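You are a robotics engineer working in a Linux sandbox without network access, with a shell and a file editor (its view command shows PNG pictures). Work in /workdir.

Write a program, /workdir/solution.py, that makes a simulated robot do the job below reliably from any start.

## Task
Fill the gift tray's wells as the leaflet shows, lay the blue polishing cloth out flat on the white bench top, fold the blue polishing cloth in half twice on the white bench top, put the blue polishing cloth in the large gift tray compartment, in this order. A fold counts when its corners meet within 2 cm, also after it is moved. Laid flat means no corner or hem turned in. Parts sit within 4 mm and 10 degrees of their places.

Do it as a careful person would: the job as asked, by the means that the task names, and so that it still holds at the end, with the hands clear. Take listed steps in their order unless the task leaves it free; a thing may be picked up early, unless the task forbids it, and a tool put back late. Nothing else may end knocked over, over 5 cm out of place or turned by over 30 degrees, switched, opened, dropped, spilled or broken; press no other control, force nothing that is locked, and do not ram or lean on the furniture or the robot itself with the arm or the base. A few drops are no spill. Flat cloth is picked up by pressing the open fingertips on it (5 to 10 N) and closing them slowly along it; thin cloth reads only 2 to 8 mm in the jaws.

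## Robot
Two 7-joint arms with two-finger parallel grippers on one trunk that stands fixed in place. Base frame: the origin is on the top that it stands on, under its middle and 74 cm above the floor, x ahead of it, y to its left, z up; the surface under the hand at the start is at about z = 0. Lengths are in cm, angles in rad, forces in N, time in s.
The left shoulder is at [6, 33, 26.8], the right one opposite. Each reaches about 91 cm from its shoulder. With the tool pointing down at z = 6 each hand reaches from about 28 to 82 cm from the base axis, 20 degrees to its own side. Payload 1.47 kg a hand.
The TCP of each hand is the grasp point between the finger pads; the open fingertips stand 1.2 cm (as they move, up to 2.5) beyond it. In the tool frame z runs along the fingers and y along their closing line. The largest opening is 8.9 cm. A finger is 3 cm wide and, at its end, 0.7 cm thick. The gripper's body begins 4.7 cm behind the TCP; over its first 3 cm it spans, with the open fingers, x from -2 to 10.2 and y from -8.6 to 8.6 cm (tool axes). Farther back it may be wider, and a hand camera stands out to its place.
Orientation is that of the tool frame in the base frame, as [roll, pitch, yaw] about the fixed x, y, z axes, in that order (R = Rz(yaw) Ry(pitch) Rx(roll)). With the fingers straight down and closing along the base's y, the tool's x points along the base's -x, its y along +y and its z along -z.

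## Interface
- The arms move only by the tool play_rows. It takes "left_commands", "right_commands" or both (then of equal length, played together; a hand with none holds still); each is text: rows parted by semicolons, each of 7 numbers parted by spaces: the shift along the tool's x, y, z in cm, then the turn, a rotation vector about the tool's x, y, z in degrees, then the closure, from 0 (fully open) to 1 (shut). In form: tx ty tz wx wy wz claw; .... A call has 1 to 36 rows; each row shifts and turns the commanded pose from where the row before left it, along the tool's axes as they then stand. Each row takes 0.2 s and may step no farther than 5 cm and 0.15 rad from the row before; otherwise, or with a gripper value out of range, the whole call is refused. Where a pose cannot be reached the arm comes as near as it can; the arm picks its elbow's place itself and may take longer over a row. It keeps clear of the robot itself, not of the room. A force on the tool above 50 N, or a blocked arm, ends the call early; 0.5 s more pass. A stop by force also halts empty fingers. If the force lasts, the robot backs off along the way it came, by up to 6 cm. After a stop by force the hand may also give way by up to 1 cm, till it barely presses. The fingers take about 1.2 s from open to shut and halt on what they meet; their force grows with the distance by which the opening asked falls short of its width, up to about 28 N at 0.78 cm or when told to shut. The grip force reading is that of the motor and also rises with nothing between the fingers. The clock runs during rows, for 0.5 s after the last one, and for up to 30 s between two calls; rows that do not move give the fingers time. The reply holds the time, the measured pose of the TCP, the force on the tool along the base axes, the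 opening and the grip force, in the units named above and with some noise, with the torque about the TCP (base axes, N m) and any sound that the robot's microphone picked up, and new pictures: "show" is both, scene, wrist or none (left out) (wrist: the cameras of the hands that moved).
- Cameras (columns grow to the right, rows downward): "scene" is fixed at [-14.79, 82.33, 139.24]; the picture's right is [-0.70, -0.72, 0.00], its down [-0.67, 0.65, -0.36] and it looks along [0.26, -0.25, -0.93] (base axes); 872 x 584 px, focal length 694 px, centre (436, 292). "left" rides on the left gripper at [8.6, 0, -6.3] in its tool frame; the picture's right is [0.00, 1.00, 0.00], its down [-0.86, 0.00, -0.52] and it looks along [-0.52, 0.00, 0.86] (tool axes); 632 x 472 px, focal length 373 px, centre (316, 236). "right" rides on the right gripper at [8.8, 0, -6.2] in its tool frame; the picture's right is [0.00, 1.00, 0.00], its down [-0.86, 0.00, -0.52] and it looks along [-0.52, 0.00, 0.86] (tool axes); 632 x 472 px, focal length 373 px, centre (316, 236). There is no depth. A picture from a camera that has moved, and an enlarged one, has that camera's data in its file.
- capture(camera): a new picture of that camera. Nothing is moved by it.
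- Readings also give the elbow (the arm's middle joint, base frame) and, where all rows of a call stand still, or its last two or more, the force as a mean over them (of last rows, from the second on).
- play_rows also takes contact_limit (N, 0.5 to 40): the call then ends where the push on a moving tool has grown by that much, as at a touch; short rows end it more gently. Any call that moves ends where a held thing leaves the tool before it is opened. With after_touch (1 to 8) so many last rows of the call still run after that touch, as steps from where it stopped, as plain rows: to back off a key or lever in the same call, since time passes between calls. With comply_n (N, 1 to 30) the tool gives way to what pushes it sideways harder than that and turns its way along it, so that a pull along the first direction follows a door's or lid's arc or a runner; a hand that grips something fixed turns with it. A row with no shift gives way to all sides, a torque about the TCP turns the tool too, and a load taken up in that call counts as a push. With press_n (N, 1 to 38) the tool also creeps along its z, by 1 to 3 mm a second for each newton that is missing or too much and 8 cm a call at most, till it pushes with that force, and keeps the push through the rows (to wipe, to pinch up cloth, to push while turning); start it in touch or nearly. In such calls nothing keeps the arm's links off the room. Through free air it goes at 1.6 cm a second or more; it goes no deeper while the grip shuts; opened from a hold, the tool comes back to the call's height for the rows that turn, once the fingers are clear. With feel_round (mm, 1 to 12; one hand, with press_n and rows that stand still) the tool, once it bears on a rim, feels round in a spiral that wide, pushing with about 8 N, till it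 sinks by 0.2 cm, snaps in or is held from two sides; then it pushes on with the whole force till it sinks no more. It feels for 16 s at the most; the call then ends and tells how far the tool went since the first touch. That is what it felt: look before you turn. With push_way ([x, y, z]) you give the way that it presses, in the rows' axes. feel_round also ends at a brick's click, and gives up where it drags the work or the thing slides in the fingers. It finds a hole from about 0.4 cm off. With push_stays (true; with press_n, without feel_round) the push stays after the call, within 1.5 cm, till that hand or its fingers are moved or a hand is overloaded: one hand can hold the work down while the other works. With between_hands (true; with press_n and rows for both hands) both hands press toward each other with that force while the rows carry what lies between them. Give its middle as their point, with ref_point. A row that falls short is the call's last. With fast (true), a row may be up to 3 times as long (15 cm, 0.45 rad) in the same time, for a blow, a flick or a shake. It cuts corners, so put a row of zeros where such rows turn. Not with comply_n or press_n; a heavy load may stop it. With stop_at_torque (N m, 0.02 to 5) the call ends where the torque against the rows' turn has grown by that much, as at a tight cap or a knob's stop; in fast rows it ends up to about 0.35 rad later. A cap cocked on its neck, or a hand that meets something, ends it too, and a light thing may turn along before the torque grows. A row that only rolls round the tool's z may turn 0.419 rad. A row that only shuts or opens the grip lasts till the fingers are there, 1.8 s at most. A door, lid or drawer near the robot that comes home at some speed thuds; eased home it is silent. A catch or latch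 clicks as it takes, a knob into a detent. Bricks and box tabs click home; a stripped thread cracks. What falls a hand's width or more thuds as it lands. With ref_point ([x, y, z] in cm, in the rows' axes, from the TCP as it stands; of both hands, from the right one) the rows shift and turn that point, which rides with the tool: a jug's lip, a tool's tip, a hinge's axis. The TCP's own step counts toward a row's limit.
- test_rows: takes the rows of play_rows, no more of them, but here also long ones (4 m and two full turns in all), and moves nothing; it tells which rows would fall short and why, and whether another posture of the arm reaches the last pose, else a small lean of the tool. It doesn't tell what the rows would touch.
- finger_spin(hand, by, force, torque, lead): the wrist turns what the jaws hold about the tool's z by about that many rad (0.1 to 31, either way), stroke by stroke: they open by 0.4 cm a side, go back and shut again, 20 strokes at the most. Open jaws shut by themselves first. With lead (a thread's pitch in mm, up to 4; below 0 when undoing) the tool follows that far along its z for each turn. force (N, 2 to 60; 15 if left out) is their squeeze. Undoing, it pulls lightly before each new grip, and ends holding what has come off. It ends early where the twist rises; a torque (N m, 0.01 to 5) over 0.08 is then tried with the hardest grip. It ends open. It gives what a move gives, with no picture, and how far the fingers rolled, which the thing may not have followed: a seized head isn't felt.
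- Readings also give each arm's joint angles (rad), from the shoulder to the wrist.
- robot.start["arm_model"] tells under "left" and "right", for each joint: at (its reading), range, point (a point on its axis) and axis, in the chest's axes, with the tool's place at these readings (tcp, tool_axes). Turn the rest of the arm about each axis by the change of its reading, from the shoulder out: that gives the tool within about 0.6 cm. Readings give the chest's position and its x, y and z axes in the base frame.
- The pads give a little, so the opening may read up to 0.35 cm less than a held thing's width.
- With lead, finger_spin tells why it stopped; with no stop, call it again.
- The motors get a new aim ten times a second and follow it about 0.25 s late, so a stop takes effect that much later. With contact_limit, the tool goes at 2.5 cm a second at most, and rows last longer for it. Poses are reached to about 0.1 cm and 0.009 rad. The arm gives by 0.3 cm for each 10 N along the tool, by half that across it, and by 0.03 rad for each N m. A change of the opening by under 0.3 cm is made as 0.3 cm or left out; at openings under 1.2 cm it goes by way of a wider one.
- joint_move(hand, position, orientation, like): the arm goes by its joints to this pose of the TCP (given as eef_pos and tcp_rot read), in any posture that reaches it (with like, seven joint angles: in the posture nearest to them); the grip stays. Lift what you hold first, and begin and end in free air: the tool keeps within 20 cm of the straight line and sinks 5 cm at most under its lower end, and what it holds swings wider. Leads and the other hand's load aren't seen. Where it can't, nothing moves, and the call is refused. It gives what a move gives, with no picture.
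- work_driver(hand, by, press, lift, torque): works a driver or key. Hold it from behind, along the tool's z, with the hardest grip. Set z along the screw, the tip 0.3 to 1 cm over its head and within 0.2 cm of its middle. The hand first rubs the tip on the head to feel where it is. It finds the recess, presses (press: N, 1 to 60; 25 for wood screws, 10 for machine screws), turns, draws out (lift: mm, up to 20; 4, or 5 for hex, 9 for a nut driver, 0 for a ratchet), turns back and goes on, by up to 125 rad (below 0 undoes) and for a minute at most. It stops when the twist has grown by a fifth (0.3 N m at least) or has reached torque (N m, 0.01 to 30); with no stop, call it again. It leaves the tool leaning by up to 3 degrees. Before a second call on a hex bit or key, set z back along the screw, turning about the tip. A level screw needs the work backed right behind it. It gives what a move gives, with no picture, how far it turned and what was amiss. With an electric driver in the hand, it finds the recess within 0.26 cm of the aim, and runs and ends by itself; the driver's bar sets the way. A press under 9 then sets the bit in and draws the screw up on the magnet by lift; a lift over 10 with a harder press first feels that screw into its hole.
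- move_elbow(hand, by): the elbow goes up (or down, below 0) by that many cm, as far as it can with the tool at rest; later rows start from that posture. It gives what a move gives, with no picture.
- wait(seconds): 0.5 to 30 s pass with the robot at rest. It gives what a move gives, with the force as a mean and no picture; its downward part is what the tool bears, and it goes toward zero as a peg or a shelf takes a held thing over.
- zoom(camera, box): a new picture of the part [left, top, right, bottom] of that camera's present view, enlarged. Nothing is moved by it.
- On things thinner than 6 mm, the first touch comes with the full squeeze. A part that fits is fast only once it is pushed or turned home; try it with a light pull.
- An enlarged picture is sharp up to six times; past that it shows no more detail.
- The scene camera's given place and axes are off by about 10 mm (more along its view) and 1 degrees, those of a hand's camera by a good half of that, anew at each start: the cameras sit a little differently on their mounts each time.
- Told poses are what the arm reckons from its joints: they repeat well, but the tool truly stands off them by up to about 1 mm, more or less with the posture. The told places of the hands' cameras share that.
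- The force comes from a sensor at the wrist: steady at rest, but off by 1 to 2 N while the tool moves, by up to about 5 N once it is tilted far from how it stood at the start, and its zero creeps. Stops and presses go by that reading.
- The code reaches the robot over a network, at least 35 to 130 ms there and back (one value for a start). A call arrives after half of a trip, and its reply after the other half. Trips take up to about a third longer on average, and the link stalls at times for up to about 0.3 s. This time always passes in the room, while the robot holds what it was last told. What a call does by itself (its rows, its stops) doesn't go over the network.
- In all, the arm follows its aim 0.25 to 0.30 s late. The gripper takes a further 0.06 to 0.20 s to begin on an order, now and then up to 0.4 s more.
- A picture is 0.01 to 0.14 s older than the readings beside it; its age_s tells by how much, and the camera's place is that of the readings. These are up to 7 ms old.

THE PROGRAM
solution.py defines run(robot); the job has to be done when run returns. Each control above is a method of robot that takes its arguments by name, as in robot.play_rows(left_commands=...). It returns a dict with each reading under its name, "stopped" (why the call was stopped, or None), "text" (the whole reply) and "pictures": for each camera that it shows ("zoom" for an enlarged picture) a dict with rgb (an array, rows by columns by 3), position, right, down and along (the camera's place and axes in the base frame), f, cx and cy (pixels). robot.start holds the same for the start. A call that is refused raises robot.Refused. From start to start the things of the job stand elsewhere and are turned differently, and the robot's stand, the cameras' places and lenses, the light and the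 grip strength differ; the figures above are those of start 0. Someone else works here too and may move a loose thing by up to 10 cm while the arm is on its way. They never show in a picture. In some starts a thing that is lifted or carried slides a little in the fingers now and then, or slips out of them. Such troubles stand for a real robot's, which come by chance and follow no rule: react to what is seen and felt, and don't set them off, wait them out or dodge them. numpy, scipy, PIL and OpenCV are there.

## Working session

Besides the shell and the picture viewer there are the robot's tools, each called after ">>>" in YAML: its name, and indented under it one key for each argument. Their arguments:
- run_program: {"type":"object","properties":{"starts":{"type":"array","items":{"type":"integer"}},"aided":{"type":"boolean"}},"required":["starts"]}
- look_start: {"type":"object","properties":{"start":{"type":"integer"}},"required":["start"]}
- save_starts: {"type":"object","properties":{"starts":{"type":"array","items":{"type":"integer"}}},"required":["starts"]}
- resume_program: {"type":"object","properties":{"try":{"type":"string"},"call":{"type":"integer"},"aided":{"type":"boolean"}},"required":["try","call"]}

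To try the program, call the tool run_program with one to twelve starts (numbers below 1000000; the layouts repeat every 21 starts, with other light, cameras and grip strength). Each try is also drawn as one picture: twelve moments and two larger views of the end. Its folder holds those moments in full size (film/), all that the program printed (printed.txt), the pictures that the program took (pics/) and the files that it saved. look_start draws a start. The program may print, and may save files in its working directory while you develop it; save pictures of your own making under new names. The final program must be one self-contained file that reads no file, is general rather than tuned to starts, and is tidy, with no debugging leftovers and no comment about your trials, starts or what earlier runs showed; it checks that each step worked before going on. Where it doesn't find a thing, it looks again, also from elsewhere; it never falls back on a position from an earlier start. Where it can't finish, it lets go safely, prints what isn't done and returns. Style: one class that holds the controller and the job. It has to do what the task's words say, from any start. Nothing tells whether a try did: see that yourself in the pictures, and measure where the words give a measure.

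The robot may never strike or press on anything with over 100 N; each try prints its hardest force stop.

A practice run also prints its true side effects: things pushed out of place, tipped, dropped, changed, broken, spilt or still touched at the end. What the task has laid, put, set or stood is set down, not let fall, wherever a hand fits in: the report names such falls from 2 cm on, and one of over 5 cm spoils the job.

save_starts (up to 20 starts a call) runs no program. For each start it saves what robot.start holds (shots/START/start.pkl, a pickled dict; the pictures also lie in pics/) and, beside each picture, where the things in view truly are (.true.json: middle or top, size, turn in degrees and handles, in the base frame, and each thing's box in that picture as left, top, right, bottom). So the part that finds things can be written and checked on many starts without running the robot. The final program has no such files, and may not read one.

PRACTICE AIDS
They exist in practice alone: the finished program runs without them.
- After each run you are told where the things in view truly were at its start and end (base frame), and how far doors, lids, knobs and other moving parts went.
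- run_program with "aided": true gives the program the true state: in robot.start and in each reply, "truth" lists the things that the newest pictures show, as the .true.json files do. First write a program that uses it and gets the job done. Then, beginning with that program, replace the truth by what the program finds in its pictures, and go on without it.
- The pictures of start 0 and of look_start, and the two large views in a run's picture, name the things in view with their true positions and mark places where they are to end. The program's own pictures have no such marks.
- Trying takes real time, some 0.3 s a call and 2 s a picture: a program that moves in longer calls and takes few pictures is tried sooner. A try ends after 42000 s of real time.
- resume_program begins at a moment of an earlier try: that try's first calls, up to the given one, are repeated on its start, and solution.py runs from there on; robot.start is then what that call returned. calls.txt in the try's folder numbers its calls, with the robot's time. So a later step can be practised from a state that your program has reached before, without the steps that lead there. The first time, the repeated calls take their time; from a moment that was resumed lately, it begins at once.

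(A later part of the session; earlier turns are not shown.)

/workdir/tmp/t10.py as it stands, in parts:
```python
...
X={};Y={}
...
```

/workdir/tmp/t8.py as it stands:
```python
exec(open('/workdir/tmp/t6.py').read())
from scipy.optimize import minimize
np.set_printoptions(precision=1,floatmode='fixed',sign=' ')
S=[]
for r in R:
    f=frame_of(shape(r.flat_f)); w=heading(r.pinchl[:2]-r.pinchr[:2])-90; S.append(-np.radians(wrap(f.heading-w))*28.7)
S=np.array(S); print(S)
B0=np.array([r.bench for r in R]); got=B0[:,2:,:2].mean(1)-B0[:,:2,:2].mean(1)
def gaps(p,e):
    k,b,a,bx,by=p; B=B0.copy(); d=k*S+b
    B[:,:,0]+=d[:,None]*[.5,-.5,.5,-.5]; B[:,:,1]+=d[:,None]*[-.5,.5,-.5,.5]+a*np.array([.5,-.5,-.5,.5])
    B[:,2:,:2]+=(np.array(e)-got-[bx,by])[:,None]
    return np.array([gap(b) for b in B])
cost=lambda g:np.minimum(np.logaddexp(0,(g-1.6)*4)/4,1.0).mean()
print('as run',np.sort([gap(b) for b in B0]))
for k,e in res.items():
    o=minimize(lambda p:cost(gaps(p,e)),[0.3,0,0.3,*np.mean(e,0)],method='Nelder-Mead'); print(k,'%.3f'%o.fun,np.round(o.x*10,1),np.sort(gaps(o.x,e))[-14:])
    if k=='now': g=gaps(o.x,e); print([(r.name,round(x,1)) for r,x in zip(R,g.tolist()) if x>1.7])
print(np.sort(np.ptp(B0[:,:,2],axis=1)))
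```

View /workdir/tmp/a.png

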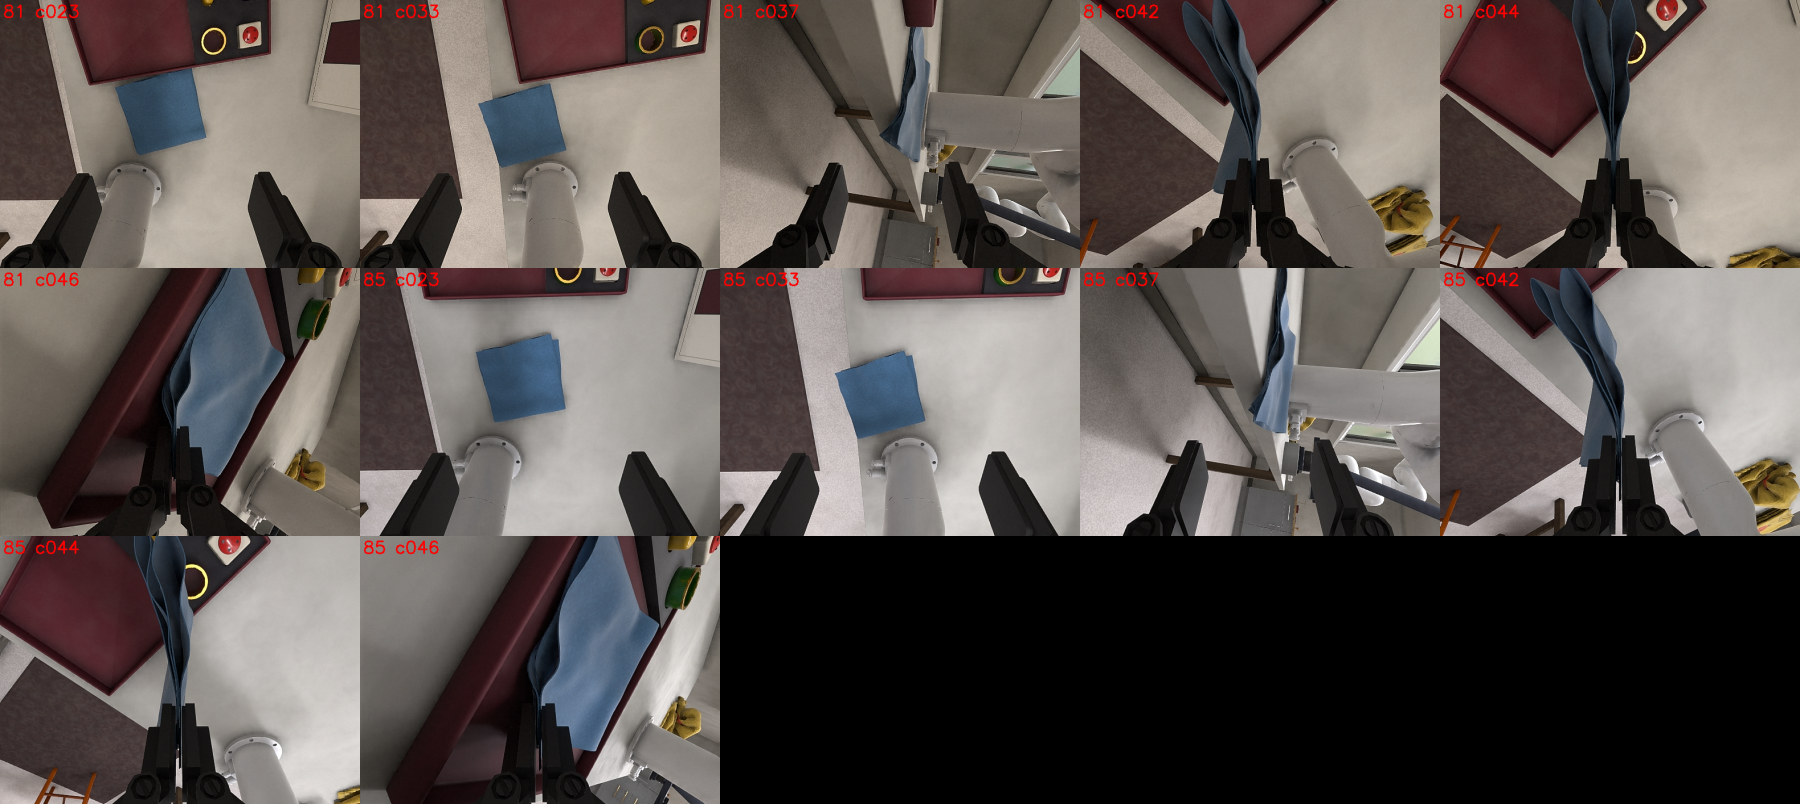

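```bash
cd /workdir && cat > tmp/t14.py <<'E'
exec(open('/workdir/tmp/t10.py').read().split('def ev')[0])
e=np.c_[X['T_mean'],Y['TT']]
for a in (0,0.4):
    o=minimize(lambda p:cost(gaps([0,0,a,*p],e)),np.mean(e,0),method='Nelder-Mead'); g=gaps([0,0,a,*o.x],e); print(o.x*10,'%.3f'%o.fun,np.sort(g))
for r,x,s,d in sorted(zip(R,g,S,e-o.x),key=lambda a:-a[1])[:14]:
    B=r.bench; print(r.name,r.par,'%.1f s %.1f'%(x,s),'aim',d,'right',B[0]-B[1],'left',B[3]-B[2],B[:,2])
E
python3 tmp/t14.py; for s in 90 93 97 98; do grep -B3 -m1 "^SHORT" runs/117_start$s/log.txt | grep "^#" | cut -c1-60;  grep -m1 "fold_lengthwise" runs/117_start$s/log.txt | cut -c1-80; done
```

```text
[ 3.1  2.8] 0.245 [ 0.8  0.9  1.0  1.1  1.1  1.1  1.1  1.2  1.3  1.3  1.3  1.3  1.3  1.4  1.4  1.4  1.4  1.4  1.5  1.6  1.7  1.7  1.7  1.7  1.7  1.7  1.8  1.8  1.9  2.1  2.2  2.4  2.5  2.8  2.9]
[ 3.6  2.5] 0.217 [ 0.8  0.8  0.9  0.9  1.0  1.1  1.1  1.2  1.2  1.3  1.3  1.3  1.3  1.4  1.4  1.4  1.5  1.5  1.5  1.5  1.5  1.6  1.6  1.7  1.7  1.8  1.8  1.8  1.9  2.0  2.1  2.1  2.3  2.8  2.9]
100_69 hshs 2.9 s -0.9 aim [-1.1  1.2] right [ 0.6 -0.8  0.0] left [-1.7  0.6  0.0] [ 0.1  0.1  0.1  0.1]
117_90 hshs 2.8 s -1.6 aim [ 0.6 -0.7] right [ 1.0 -1.2  0.0] left [-1.5  0.8 -0.3] [ 0.1  0.1  1.4  1.1]
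096_61 shsh 2.3 s 1.0 aim [ 0.6 -0.6] right [-1.4  0.0 -0.3] left [ 0.5 -1.4  0.8] [ 0.1  0.4  0.5  1.3]
117_97 shsh 2.1 s 1.0 aim [-0.2 -0.2] right [-1.4  0.1  0.0] left [ 1.1 -2.0  0.9] [ 0.1  0.1  0.1  1.0]
117_88 hshs 2.1 s -1.0 aim [ 0.0 -0.6] right [ 0.6  0.0 -0.1] left [-2.0 -0.9  0.0] [ 0.1  0.2  0.4  0.4]
100_71 shsh 2.0 s 0.5 aim [-1.4  0.0] right [-0.2  0.5  0.1] left [ 0.6 -0.8  0.8] [ 0.4  0.3  0.8  1.6]
100_66 hshs 1.9 s -0.7 aim [-0.4 -0.0] right [ 0.4 -0.5  0.0] left [-1.4 -0.2  1.1] [ 0.1  0.1  0.3  1.4]
117_91 shsh 1.8 s 0.9 aim [ 0.7  0.1] right [-0.6  0.1  0.0] left [ 1.1 -1.0 -0.3] [ 0.1  0.1  1.1  0.8]
117_92 hshs 1.8 s -1.0 aim [ 0.1  0.9] right [ 0.8 -0.4  0.0] left [-1.6  0.3  0.2] [ 0.1  0.1  0.1  0.3]
100_65 shsh 1.8 s -0.3 aim [-0.3  0.9] right [-1.4 -1.4  0.1] left [-0.4 -0.9  0.7] [ 0.2  0.1  0.2  0.9]
100_70 hshs 1.7 s -0.7 aim [-0.5 -0.7] right [ 0.9 -0.7 -0.5] left [-0.5 -0.5  0.2] [ 0.1  0.6  1.0  1.2]
105_79 shsh 1.7 s 0.4 aim [ 0.5 -1.0] right [-0.7 -0.1 -0.1] left [-0.2 -0.7  0.3] [ 0.4  0.5  1.0  1.3]
117_93 hshs 1.6 s -1.3 aim [ 0.4 -0.2] right [ 1.0 -0.2  0.0] left [-1.3 -1.1  0.4] [ 0.2  0.2  0.1  0.5]
105_82 shsh 1.6 s 0.7 aim [ 0.4 -0.3] right [-0.7  0.0  0.0] left [ 1.0 -1.1 -0.2] [ 0.1  0.1  0.8  0.6]
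#277 [817s t=519] go_home>travel>move l [  31.98   57.97   2
#280 [823s t=526] pack_cloth>fold_lengthwise>touch_down l [  39.7    37.26    3.
#383 [1014s t=714] go_home>travel>move l [  32.01   58.04   
#386 [1019s t=721] pack_cloth>fold_lengthwise>touch_down l [  39.28   36.42    3
#353 [944s t=632] go_home>travel>move l [  31.84   57.73   2
#356 [950s t=641] pack_cloth>fold_lengthwise>touch_down l [  39.1    36.8     3.
#302 [679s t=523] go_home>travel>move l [  32.05   58.05   2
#305 [684s t=530] pack_cloth>fold_lengthwise>touch_down l [  39.07   35.43    3.
```

```bash
cd /workdir && ls && cp -r src src_125 && wc -l src/* && cat mk.sh && cat dev/e39.py && cat dev/dbg.py
```

```text
__pycache__
dev
l.sh
mk.sh
montage.py
pics
runs
s.sh
shots
solution.py
src
src_077
src_078
src_091
src_094
src_096
src_100
src_101
src_105
src_117
start0
tab.py
tmp
v.sh
   74 src/00_head.py
  126 src/10_geom.py
  276 src/20_vis.py
  202 src/30_core.py
   95 src/40_look.py
  237 src/50_parts.py
  344 src/60_cloth.py
  124 src/70_fold.py
   41 src/80_job.py
 1519 total
cat src/[0-8]*.py dev/dbg.py "$@" > solution.py; python3 -m py_compile solution.py
_fw = GiftPacker.fill_wells
GiftPacker.fill_wells = lambda j: (_fw(j), LOG('FILLED', j.filled))
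_fl = GiftPacker.fold_lengthwise
GiftPacker.fold_lengthwise = lambda j, f: (short(j, f), _fl(j, f))
@guarded
def run(robot):
    s, j = begin(robot); j.clutter = {}
    trace('hang', 'bite'); watch('fold_lengthwise>steer', 'fold_across>slip_off', 'fold_across>steer', 'lay_in_tray>move')
    j.work(); print('DONE')


import pickle as _pk, time as _tm, sys as _sys, traceback as _tb
np.set_printoptions(precision=2, suppress=True, linewidth=200)
_log = open('log.txt', 'w')
def LOG(*a): print(*a, file=_log, flush=True)
class Spy:
    def __init__(s, robot):
        s.r = robot; s.start = robot.start; s.Refused = robot.Refused; s.n = 0; s.st = dict(robot.start); s.truth = robot.start.get('truth'); s.t0 = _tm.time(); s.job = None
    def __getattr__(s, name):
        f = getattr(s.r, name)
        def call(**k):
            who = '>'.join(x.name for x in _tb.extract_stack()[-7:-1] if x.name not in ('g', 'play', 'follow', 'run', '<module>', 'main', '_run_module_as_main', '_run_code', '<lambda>', '<listcomp>'))
            if _tm.time()-s.t0 > CAP: raise TimeoutError('cap')
            r = f(**k); s.n += 1
            s.truth = r.get('truth', s.truth)
            if name in ('capture', 'zoom'):
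                pic = list(r['pictures'].values())[0]
                _pk.dump({**{a: b for a, b in pic.items() if a != 'rgb'}, 'cam': k['camera'], 'truth': s.truth, 'who': who, 'job': {a: b for a, b in vars(s.job).items() if a not in ('robot', 'now')} if s.job else None,
                          'png': cv2.imencode('.png', pic['rgb'])[1], 'st': {a: b for a, b in s.st.items() if a not in ('pictures', 'truth')}}, open(f'c{s.n:03d}.pkl', 'wb'))
                LOG(f'#{s.n} cap {k["camera"]} {who}')
                if 'see_cloth' in who: s.cloth()
            else:
                s.st.update(r)
                hands = [h for h in ('left', 'right') if h+'_commands' in k or k.get('hand') == h]
                for h in hands:
                    LOG(f"#{s.n} [{_tm.time()-s.t0:.0f}s t={s.st['t']:.0f}] {who} {h[0]} {pose_of(s.st[h+'_eef_pos'], Rotation.from_euler('xyz', s.st[h+'_tcp_rot']).as_matrix())} z={s.st[h+'_eef_pos'][2]} F={np.array(s.st[h+'_contact_force'])} M={np.array(s.st[h+'_moment'])*100} w={s.st[h+"_width"]},g={s.st[h+'_grip_force']} q3,7={s.st[h+'_joint angles'][2]:.1f},{s.st[h+'_joint angles'][6]:.1f}")
                for h in hands if s.job else []:
                    a = sweep(h, s.st[h+'_joint angles'], [pose_of(s.st[h+'_eef_pos'], Rotation.from_euler('xyz', s.st[h+'_tcp_rot']).as_matrix())], 1, [])
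                    d = (box_distance(a.centres, *SILL)-a.radii).min()
                    if d < 0.35: LOG('    !! NEAR SILL %.2f' % d, h, who[-30:])
                for l in r['text'].split('\n'):
                    if not l.startswith(('t:', 'left_', 'right_', 'chest', 'head pan', 'stops so', 'hardest', 'truth')) and ('joints allow' not in l or 'out of reach' in l) and 'push on the' not in l and 'as much as was asked' not in l: LOG('    !!', l.replace("out of reach, approached as far as the arm can", "OOR")[:250])
            return r
        return call
    def things(s, name): return [t for t in s.truth or [] if name in t['name']]
    def cloth(s):
        for t in s.things('polishing cloth'): LOG('CLOTH', t['own_corners'], 'open', t['lies_open'], 'top', t['top_z']); return np.array(t['own_corners'])
def begin(robot):
    spy = Spy(robot); j = GiftPacker(spy); spy.job = j
    for h in SHOULDER:
        if robot.start[h+'_grip_force'] > 5: j.opening[h] = 0.0
    j.clutter['shirt'] = [(20, -8, 11, 11)]
    return spy, j
def trace(*names):
    def wrapm(name):
        f = getattr(GiftPacker, name)
        def g(*a, **k):
            r = f(*a, **k)
            def fmt(v):
                if isinstance(v, SimpleNamespace): return '{'+' '.join(f'{a}={fmt(b)}' for a, b in vars(v).items() if np.size(b) < 13)+'}'
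                if isinstance(v, (list, tuple)): return '['+' '.join(map(fmt, v))+']'
                return f'{v:.2f}' if isinstance(v, (float, np.floating)) else str(v).replace('\n', '')
            LOG('   =', name, fmt(r), a[0].tray if name in ('track_tray', 'calibrate') else '')
            return r
        setattr(GiftPacker, name, g)
    for n in names: wrapm(n)
def guarded(f):
    def run(robot):
        try: f(robot)
        except Exception as e: LOG('FAIL', _tb.format_exc()); print('FAIL', repr(e))
    return run
def snap(*names):
    def wrapm(name):
        f = getattr(GiftPacker, name)
        def g(j, hands, *a, **k):
            r = f(j, hands, *a, **k)
            for h in hands: j.robot.capture(camera=h)
            return r
        setattr(GiftPacker, name, g)
    for n in names: wrapm(n)
def watch(*names):
    play = GiftPacker.play
    def g(j, paths, *a, **k):
        r = play(j, paths, *a, **k); st = [x.name for x in _tb.extract_stack()]
        if any(all(p in st for p in n.split('>')) for n in names) and 'travel' not in st and 'touch_down' not in st:
            for h in paths: j.robot.capture(camera=h)
            j.robot.cloth()
        return r
    g.__code__ = g.__code__.replace(co_name='g'); GiftPacker.play = g
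_fo = frame_of
def frame_of(cloth, *a):
    f = _fo(cloth, *a)
    if hasattr(cloth, 'told'): return f
    cloth.told = 1; LOG('FRAME area %.2f' % (cloth.area/28.7**2), 'mid', f.middle, 'h %.0f' % f.heading, 'sides', f.sides, 'skew %.1f stray %.1f' % (f.skew, f.stray), 'blunt', length(cloth.outline-f.corners[:,None]).min(1)); return f
class suppress:
    def __init__(s, *e): s.e = e
    def __enter__(s): pass
    def __exit__(s, t, e, tb):
        if t and issubclass(t, s.e): return True
def short(j, f):
    C = j.robot.cloth(); out = []
    for c in f.corners:
        i = length(C[:,:2]-c).argmin(); out.append('c%d %.1f z%.1f' % (i, (c-C[i,:2]) @ unit(c-f.middle), C[i,2]))
    LOG('SHORT', ' | '.join(out))
class RuntimeError(RuntimeError):
    def __init__(s, *a): super().__init__(*a); LOG('    !! RAISE', *a, '>'.join(x.name for x in _tb.extract_stack()[-6:-1] if x.name != 'g'))
_sm = GiftPacker.stroke_out
def _smooth(j, h, flaw): LOG('SMOOTH %d %.1f' % (round(wrap(flaw.inward+180-LANE[2])/45)*45, flaw.lack)); _sm(j, h, flaw)
GiftPacker.stroke_out = _smooth
_sc = GiftPacker.see_corner
def _seec(j, c):
    r = _sc(j, c); C = j.robot.cloth(); t = ''
    if C is not None: i = length(C[:,:2]-r.xy).argmin(); d = turned(C[i,:2]-r.xy, -r.inward); t = 'c%d in %.1f lat %.1f z %.1f' % (i, *d, C[i,2])
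    LOG('CORNER %d lack %.2f h %.1f' % (round(wrap(c.inward+180-LANE[2])/45)*45, r.lack, r.height), t); return r
GiftPacker.see_corner = _seec
_uc = GiftPacker.uncurl
def _unc(j, c): LOG('UNCURL'); _uc(j, c)
GiftPacker.uncurl = _unc
_ft = find_tray
def find_tray(v): r = _ft(v); LOG('TRAY', r); return r
CAP = 6000
```

```bash
cd /workdir && cat src/00_head.py && cat src/70_fold.py && cat src/80_job.py
```

```text
"""Pack a gift set: seat six parts in the tray, then spread, fold and stow the cloth.

Lengths are in cm and angles in degrees. A hand pose is the vector
[x, y, z, yaw, lean_x, lean_y]: yaw is the heading that the hand's camera looks along,
and lean is the way and the angle by which the wrist leans from upright.
"""
from contextlib import contextmanager, suppress
from types import SimpleNamespace

import cv2
import numpy as np
from scipy.optimize import least_squares
from scipy.spatial.transform import Rotation

STEPS = ["filling the wells", "laying the cloth out flat", "folding it twice", "putting it in the large compartment"]

# The robot.
LEFT, RIGHT = "left", "right"
OTHER = {LEFT: RIGHT, RIGHT: LEFT}
SHOULDER = {LEFT: np.array([6.0, 33.0, 26.8]), RIGHT: np.array([6.0, -33.0, 26.8])}
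LINKS = np.array([[0, 0, 0], [0, 0, 0], [0, 0, 29.3], [5.25, 0, 0], [-7.75, 0, 34.26], [0, 0, 0], [-7.6, 0, 9.7], [0, 0, 14.98]])
JOINT_SENSE = {LEFT: np.array([-1, 1, -1, 1, -1, 1, -1]), RIGHT: np.ones(7)}
JOINT_RANGE = np.array([[-3.0, -2.0, -3.0, 0.6, -3.0, -1.6, -2.9], [3.0, 2.0, 3.0, 3.15, 3.0, 3.0, 2.9]])
ARM_SPHERES = [  # link, centre in that link's frame, radius
    [3, 0, -2, 0, 7.5], [3, -7.75, -2, 1.3, 6.0], [3, -7.75, 0, 8.3, 5.2], [3, -7.75, 0, 12, 5.0],
    [4, 0, 0, -19, 5.0], [4, 0, -1, -16, 4.8], [4, 0, -2, -13, 4.8], [4, 0, -3.5, -10, 4.7], [4, 0, -5, -7, 4.6],
    [4, 0, -5, -3.5, 4.6], [4, 0, -5, 0, 4.6], [5, 0, 0, 0, 4.8], [5, -3.8, 0, 0, 4.6],
    [7, 0, 0, -27, 4.4], [7, 0, 0, -23.5, 4.4], [7, 0, 0, -20, 4.4], [7, 0, 0, -16, 4.4],
    [7, 0, -2, -11, 4.0], [7, 0, 2, -11, 4.0], [7, 5.5, 0, -10, 1.5], [7, 8.7, 0, -6.3, 2.3], [7, 10, 0, -8.4, 2.4]]
OPEN = 8.9

# The fixed room: walls and the window sill that overhangs the bench.
BACK_WALL_X, SIDE_WALL_Y, FRONT_EDGE_X = 63.6, 103.0, -4.4
SILL = np.array([[42.0, -200.0, 36.3], [70.0, 29.7, 39.6]])

# The leaflet's dark drawings, as [leftward, up its slope] from the middle of its foot.
LEAFLET_SLOPE = np.array([0.454, 0.0, 0.891])
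LEAFLET_DRAWINGS = np.array([[[11.5, 12.9], [4.4, 11.0], [8.5, 1.5], [15.8, 4.0]],
                             [[-6.8, 11.7], [-13.1, 11.7], [-13.1, 1.3], [-6.8, 1.3]],
                             [[14.3, 24.2], [8.7, 22.8], [12.2, 14.6], [17.8, 16.2]]])

# The tray, in its own frame: x points from the large compartment to the wells.
TRAY_HALF, TRAY_RIM, FOAM_TOP, TRAY_FLOOR = np.array([16.25, 10.0]), 2.2, 1.52, 0.45
COMPARTMENT = np.array([-6.25, 0.0])

# The leaflet's plan in the order of its steps: the part, its well's middle and half its width.
WELLS = [SimpleNamespace(kind=kind, xy=np.array(xy), half=half) for kind, xy, half in [
    ("brooch", (12.7, -6.4), 1.87), ("phial", (12.7, 0.0), 1.37), ("pot", (12.7, 6.4), 2.1),
    ("thimble", (6.6, 0.0), 1.04), ("ring", (6.6, 6.4), 2.1), ("ring", (6.6, -6.4), 2.1)]]

# Each part's size, and the [z, radius] outlines of its coloured piece and of the rest, where that may bound the colour.
PARTS = {kind: SimpleNamespace(width=width, height=height, profile=profile, rest=rest) for kind, width, height, profile, rest in [
    ("brooch", 3.6, 2.5, [[2.38, 1.2], [2.53, 1.11]], None),
    ("phial", 2.6, 5.2, [[0.0, 1.05], [3.2, 1.27]], [[3.82, 0.92], [5.1, 0.95]]),
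    ("pot", 4.0, 3.1, [[2.0, 1.87], [2.58, 1.95]], None),
    ("thimble", 2.0, 2.7, [[-0.2, 0.84], [2.3, 0.82]], None),
    ("ring", 4.0, 2.8, [[2.52, 2.01], [2.6, 2.01]], [[0.05, 2.0], [2.6, 2.01]])]}
GRASP_HEIGHT, CARRY_LIFT = 1.2, 4.6

# Where the hands wait and look from, and how far aside they go to look again.
HOME = {LEFT: np.array([32.0, 58.0, 24.0, -135.0, 0.0, 0.0]), RIGHT: np.array([27.0, -4.0, 26.0, -120.0, 0.0, 0.0])}
PARKED = np.array([30.0, -30.0, 24.0, -150.0, 0.0, 0.0])
SURVEY_POSES = [[22, 70, 32, 0, -22, 0], [32, 52, 34, -90, 0, -18], [20, 83, 34, -90, 0, -18]]
NUDGES = [(0.0, 0.0), (-5.0, -9.0), (6.0, -3.0)]

# The cloth is worked in the lane: the strip of bench, as [x, y, heading], that both hands reach.
CLOTH_SIDE = 28.7
FOLD_GRIPS = [11.5, 9.5]  # how far from the flat cloth's middle the hands pinch it, and where they try next
FLAT_TOLERANCES = np.interp(range(28), [0, 18, 27], [0.65, 0.8, 1.3])  # what a flat corner may lack, in each round of spreading
CLOTH_TRIES = 4
LANE = np.array([34.7, 25.0, -24.0])
SIDE = {LEFT: 1, RIGHT: -1}
LOOKOUTS = {LEFT: [[32, 22, 44, -114, -9, -19], [41, 38, 44, -114, -7, -15], [24, 62, 40, -90, 0, -16], [8, 72, 40, -90, 0, 0]],
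            RIGHT: [[29, 23, 28, -90, 0, -10], [29, 12, 26, -255, 0, 0]]}

    # ------------------------------------------------------------------ folding and stowing the cloth

    def fold_lengthwise(self, frame):
        """Pinch up the cloth along its middle so that it hangs double, and draw it down with its hems trailing."""
        way = heading([1, -1, -1, 1] @ frame.corners) - 90
        reaches = {LEFT: self.fold_reach(frame), RIGHT: -self.fold_grips[0]}
        apart = reaches[LEFT] - reaches[RIGHT]
        spots = {hand: SimpleNamespace(xy=frame.middle + turned([0.17, reach], way), inward=way) for hand, reach in reaches.items()}
        self.touch_down(spots, dict.fromkeys(SIDE, way - 90), 2.0, 4.0, 0.0)
        if not self.pinch(spots, 4.0, 0.0) or max(map(self.width, SIDE)) > 0.38:
            self.play({hand: [self.pose(hand)] * 14 for hand in SIDE}, np.linspace(0.0, 5.0, 14).clip(1.3, 4.4), press_n=8)
            self.fold_grips.reverse()
            raise RuntimeError("the cloth's middle couldn't be pinched into a single pleat")
        self.steer(SIDE, [[raised(self.tips(hand), 3.0) for hand in SIDE], self.abreast(4, 10, apart, (-90, -90), 5)], 1.8)
        arc = [(9.5, 14.5, 8, 14), (8.5, 13, 8, 13), (3.5, 11.6, 8, 10), (-1.5, 10, 8, 10), (-5.3, 7, 10, 15), (-8, 3.5, 15, 17), (-9.3, 1.2, 17, 20)]
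        self.steer(SIDE, [self.abreast(along, z, apart, (-90, -90), splay, back) for along, z, splay, back in arc], 1.5)
        self.slip_off(SIDE, -toward(LANE[2]), 1.0)

    def slide(self, *places):
        """Press on the folded cloth and slide it through places of [x, y, its heading]."""
        def pressing(x, y, turn):
            lean = np.interp(length([x, y] - SHOULDER[LEFT][:2]), [15, 28], [25, 0])
            return tip_pose((x, y), 0.3 + 1.5 * np.sin(np.radians(lean)), turn - 90, lean * toward(turn + 90), 5.0)

        flat = self.steps([pose_at(place, 0, place[2] - places[-1][2]) for place in [*places[:1] * 4, *places]], 2.0, 5.0)
        path = np.array([pressing(*pose[[0, 1, 3]]) for pose in flat])
        if self.margin({LEFT: path}, 5.0) < -0.7:
            raise RuntimeError("no room to slide the cloth")
        self.travel(LEFT, shifted(path[0], z=2.0), 5.0)
        self.lower(LEFT, path[0][2] - 0.6, 3, 0.25)
        self.play({LEFT: shifted(path, z=self.pose(LEFT)[2] - path[0][2])}, press_n=7)
        self.play({LEFT: [shifted(self.pose(LEFT), z=z) for z in (0.7, 1.5, 1.5, 1.5)]})
        self.lift_off([LEFT])

    def see_folded(self, folds, about, xy=None):
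        """The frame of the cloth, which should lie folded so many times, lengthwise along about this heading."""
        close = [pose_at(np.add(xy, [0, aside]), 32, -90, (0, lean)) for aside, lean in [(7, -10), (11, 0)] if xy is not None]
        frame = frame_of(self.see_cloth(first=close), about)
        if frame.stray > 2.5 or abs(frame.sides - CLOTH_SIDE / np.array([2, folds, 2, folds])).max() > 2.8:
            raise RuntimeError("the cloth isn't folded neatly")
        return frame

    def passage(self):
        """The y at which the folded cloth passes between the left arm's foot and the tray, to the bench's front edge."""
        foot = SHOULDER[LEFT][1] + 6.3
        return min(foot + 11.0, (foot + self.on_tray([[-16.25, -10.0], [-5.0, -10.0]])[:, 1].min()) / 2)

    def slide_to(self, frame, *places):
        """Slide the folded cloth, by the middle of its near square, through places till it is seen at the last. Gives its frame."""
        size, goal = frame.sides[1::2].mean(), places[-1]
        for tried in range(6):
            spot = np.r_[frame.corners[:2].mean(0) - (size - 7.2) * toward(frame.heading), frame.heading]
            if (abs(spot - goal) < np.array([0.5, 1.5, 5]) * (1 + tried / 4)).all():
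                return frame
            legs = places[:-1] if abs(spot[2] - goal[2]) > 45 else [goal]
            self.slide(spot, *legs)
            frame = self.see_folded(round(CLOTH_SIDE / size), goal[2], (legs[-1][0] + size / 2 - 4, goal[1]))
        raise RuntimeError("the cloth couldn't be slid to the edge")

    def take_overhang(self, xy, way, thickest):
        """Grip by its faces the cloth that overhangs this way, flat enough to clamp all its layers. Gives the place of the grip."""
        def beside(out, aside, z, lean):
            return tip_pose(xy + turned([out, -aside], way), z, way - 270, lean * toward(way))

        self.travel(LEFT, beside(6.8, 0, 8, 60), 6.0)
        for aside, z in [(0, 0.1), (-0.9, -0.6), (0.8, 0.7), (-1.8, 0.1), (-0.4, -0.9)]:
            self.move(LEFT, beside(6.8, aside, 1.0, 78))
            self.play({LEFT: self.steps([self.pose(LEFT), beside(0, aside, z, 78)], 1.0)}, contact_limit=4)
            self.grip(LEFT, 0.0, 6)
            self.grip(LEFT, 0.0, 2)
            if self.holds_cloth([LEFT]) and self.width(LEFT) < thickest:
                return self.tips(LEFT)[:2]
            self.grip(LEFT, 6.0)
        self.move(LEFT, beside(6.8, 0, 1.0, 78), beside(6.8, 0, 8, 60))
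        raise RuntimeError("the overhanging cloth couldn't be gripped")

    def fold_across(self, strip):
        """Slide the doubled cloth's end over the bench's edge, take it there and lay it on the other end. Gives the new frame."""
        y = self.passage()
        frame = self.slide_to(strip, [31, 38, -85], [22, y - 6, -40], [17, y - 2, -15], [13, y, 0], [FRONT_EDGE_X + 4.2, y, 0])
        end = frame.corners[:2].mean(0) - strip.sides[1::2].mean() * toward(frame.heading)
        start = self.take_overhang((FRONT_EDGE_X - 0.7, end[1] + 2.3), 180, 0.6)
        change = frame.tips[0] + (start - [end[0], frame.tips[3, 1]]) * [-1, 1] - [0.2, 0.3] - start
        arc = [(0.06, 3.5, -60), (0.24, 8, -35), (0.5, 9.5, -5), (0.8, 7.3, 22), (1, 3.8, 40), (1, 1.6, 45)]
        self.steer([LEFT], [[pose_at(start + share * change, z, -90, (lean, 1.5 * z - 2))] for share, z, lean in arc], 1.8)
        self.slip_off([LEFT], toward(0), 1.0)
        self.pat(frame.corners[0] - [[1.8, 7.2], [1.8, 2.0]])
        return self.see_folded(2, 0, frame.middle + [9, 0])

    def slip_off(self, hands, out, rise):
        """Open the leaning hands a little, and draw their lower fingers out from under the cloth."""
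        ways = []
        for pose in map(self.pose, hands):
            across = axes_of(pose)[:, 1]
            freed = pose + np.r_[0.9 * np.sign(across[2]) * across, 0, 0, 0]
            ways.append([pose, pose, freed, freed, shifted(freed, 3.2 * out, rise), shifted(freed, 4.2 * out, 5.5)])
        self.follow(dict(zip(hands, self.steps(np.swapaxes(ways, 0, 1), 0.7).swapaxes(0, 1))), 1.8)

    def pat(self, places):
        """Press the folded cloth's layers together at these places."""
        for xy in places:
            above = tip_pose(xy, 5.0, -90)
            self.travel(LEFT, above, 1.3)
            self.lower(LEFT, above[2] - 4.7, 3, 0.3)
            self.move(LEFT, above)

    def lay_in_tray(self, packet):
        """Take the folded cloth by its four corners, so that they stay together, and draw it down across the compartment."""
        y = min(self.passage() - 0.6, 48.0)
        packet = self.slide_to(packet, [18, y, 0], [18, y, 103], [13, y + 2.9, 108], [FRONT_EDGE_X + 4.9, y, 103])
        way = packet.heading + 45
        xy = packet.middle + toward(way) * (FRONT_EDGE_X - 1.3 - packet.middle[0]) / toward(way)[0]
        self.take_overhang(xy, way, 1.3)
        lift = [(2, 0, 5, 60), (7, 2, 11, 40), (10, 8, 16, 28), (11, 16, 22, 14)]
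        self.move(LEFT, *(tip_pose(xy - back * toward(way) + [0, aside], z, way - 270, lean * toward(way - 1.5 * aside))
                          for back, aside, z, lean in lift), step=2.0)
        arc = [(-12, 22, 0), (-12, 18, 5), (-7.5, 15.8, 20), (-2.5, 12.3, 35), (2.6, 7, 45), (5.2, 3.2, 45), (6.6, 1.9, 45)]
        ways = [[tip_pose(self.on_tray(COMPARTMENT) + out * toward(way), z, way - 270, lean * toward(way)) for out, z, lean in arc]
                for way in self.tray[2] + np.array([135, 225])]
        above, *down = self.best_way(LEFT, ways, self.width(LEFT), ["tray"])
        self.move(LEFT, above)
        self.move(LEFT, *down, step=1.5)
        self.slip_off([LEFT], unit(down[-1][4:]), 1.8)

    # ------------------------------------------------------------------ the job

    def pack_cloth(self):
        """One go at the cloth's three steps, each checked by eye."""
        self.done = 1
        frame = self.spread_cloth()
        self.done = 2
        self.fold_lengthwise(frame)
        self.stand_back()
        frame = self.fold_across(self.see_folded(1, LANE[2] - 90))
        self.done = 3
        self.survey()
        self.lay_in_tray(frame)
        frame = self.see_folded(2, self.tray[2], self.on_tray(COMPARTMENT))
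        if length(frame.middle - self.on_tray(COMPARTMENT)) > 3.5:
            raise RuntimeError("the cloth doesn't lie within the compartment")
        self.done = 4

    def work(self):
        self.find_bearings()
        self.fill_wells()
        self.go_home(LEFT)
        del self.clutter["cloth"]
        for _ in range(CLOTH_TRIES - 1):
            with suppress(RuntimeError):
                return self.pack_cloth()
        self.pack_cloth()

    def run(self):
        """Do the job; where it can't be finished, let go safely and tell what isn't done."""
        try:
            self.work()
        except Exception as trouble:
            print(f"Stopped, because {trouble}. Not done: {'; '.join(STEPS[self.done:])}.")
            with suppress(RuntimeError, self.robot.Refused):
                self.stand_back()


def run(robot):
    GiftPacker(robot).run()
```

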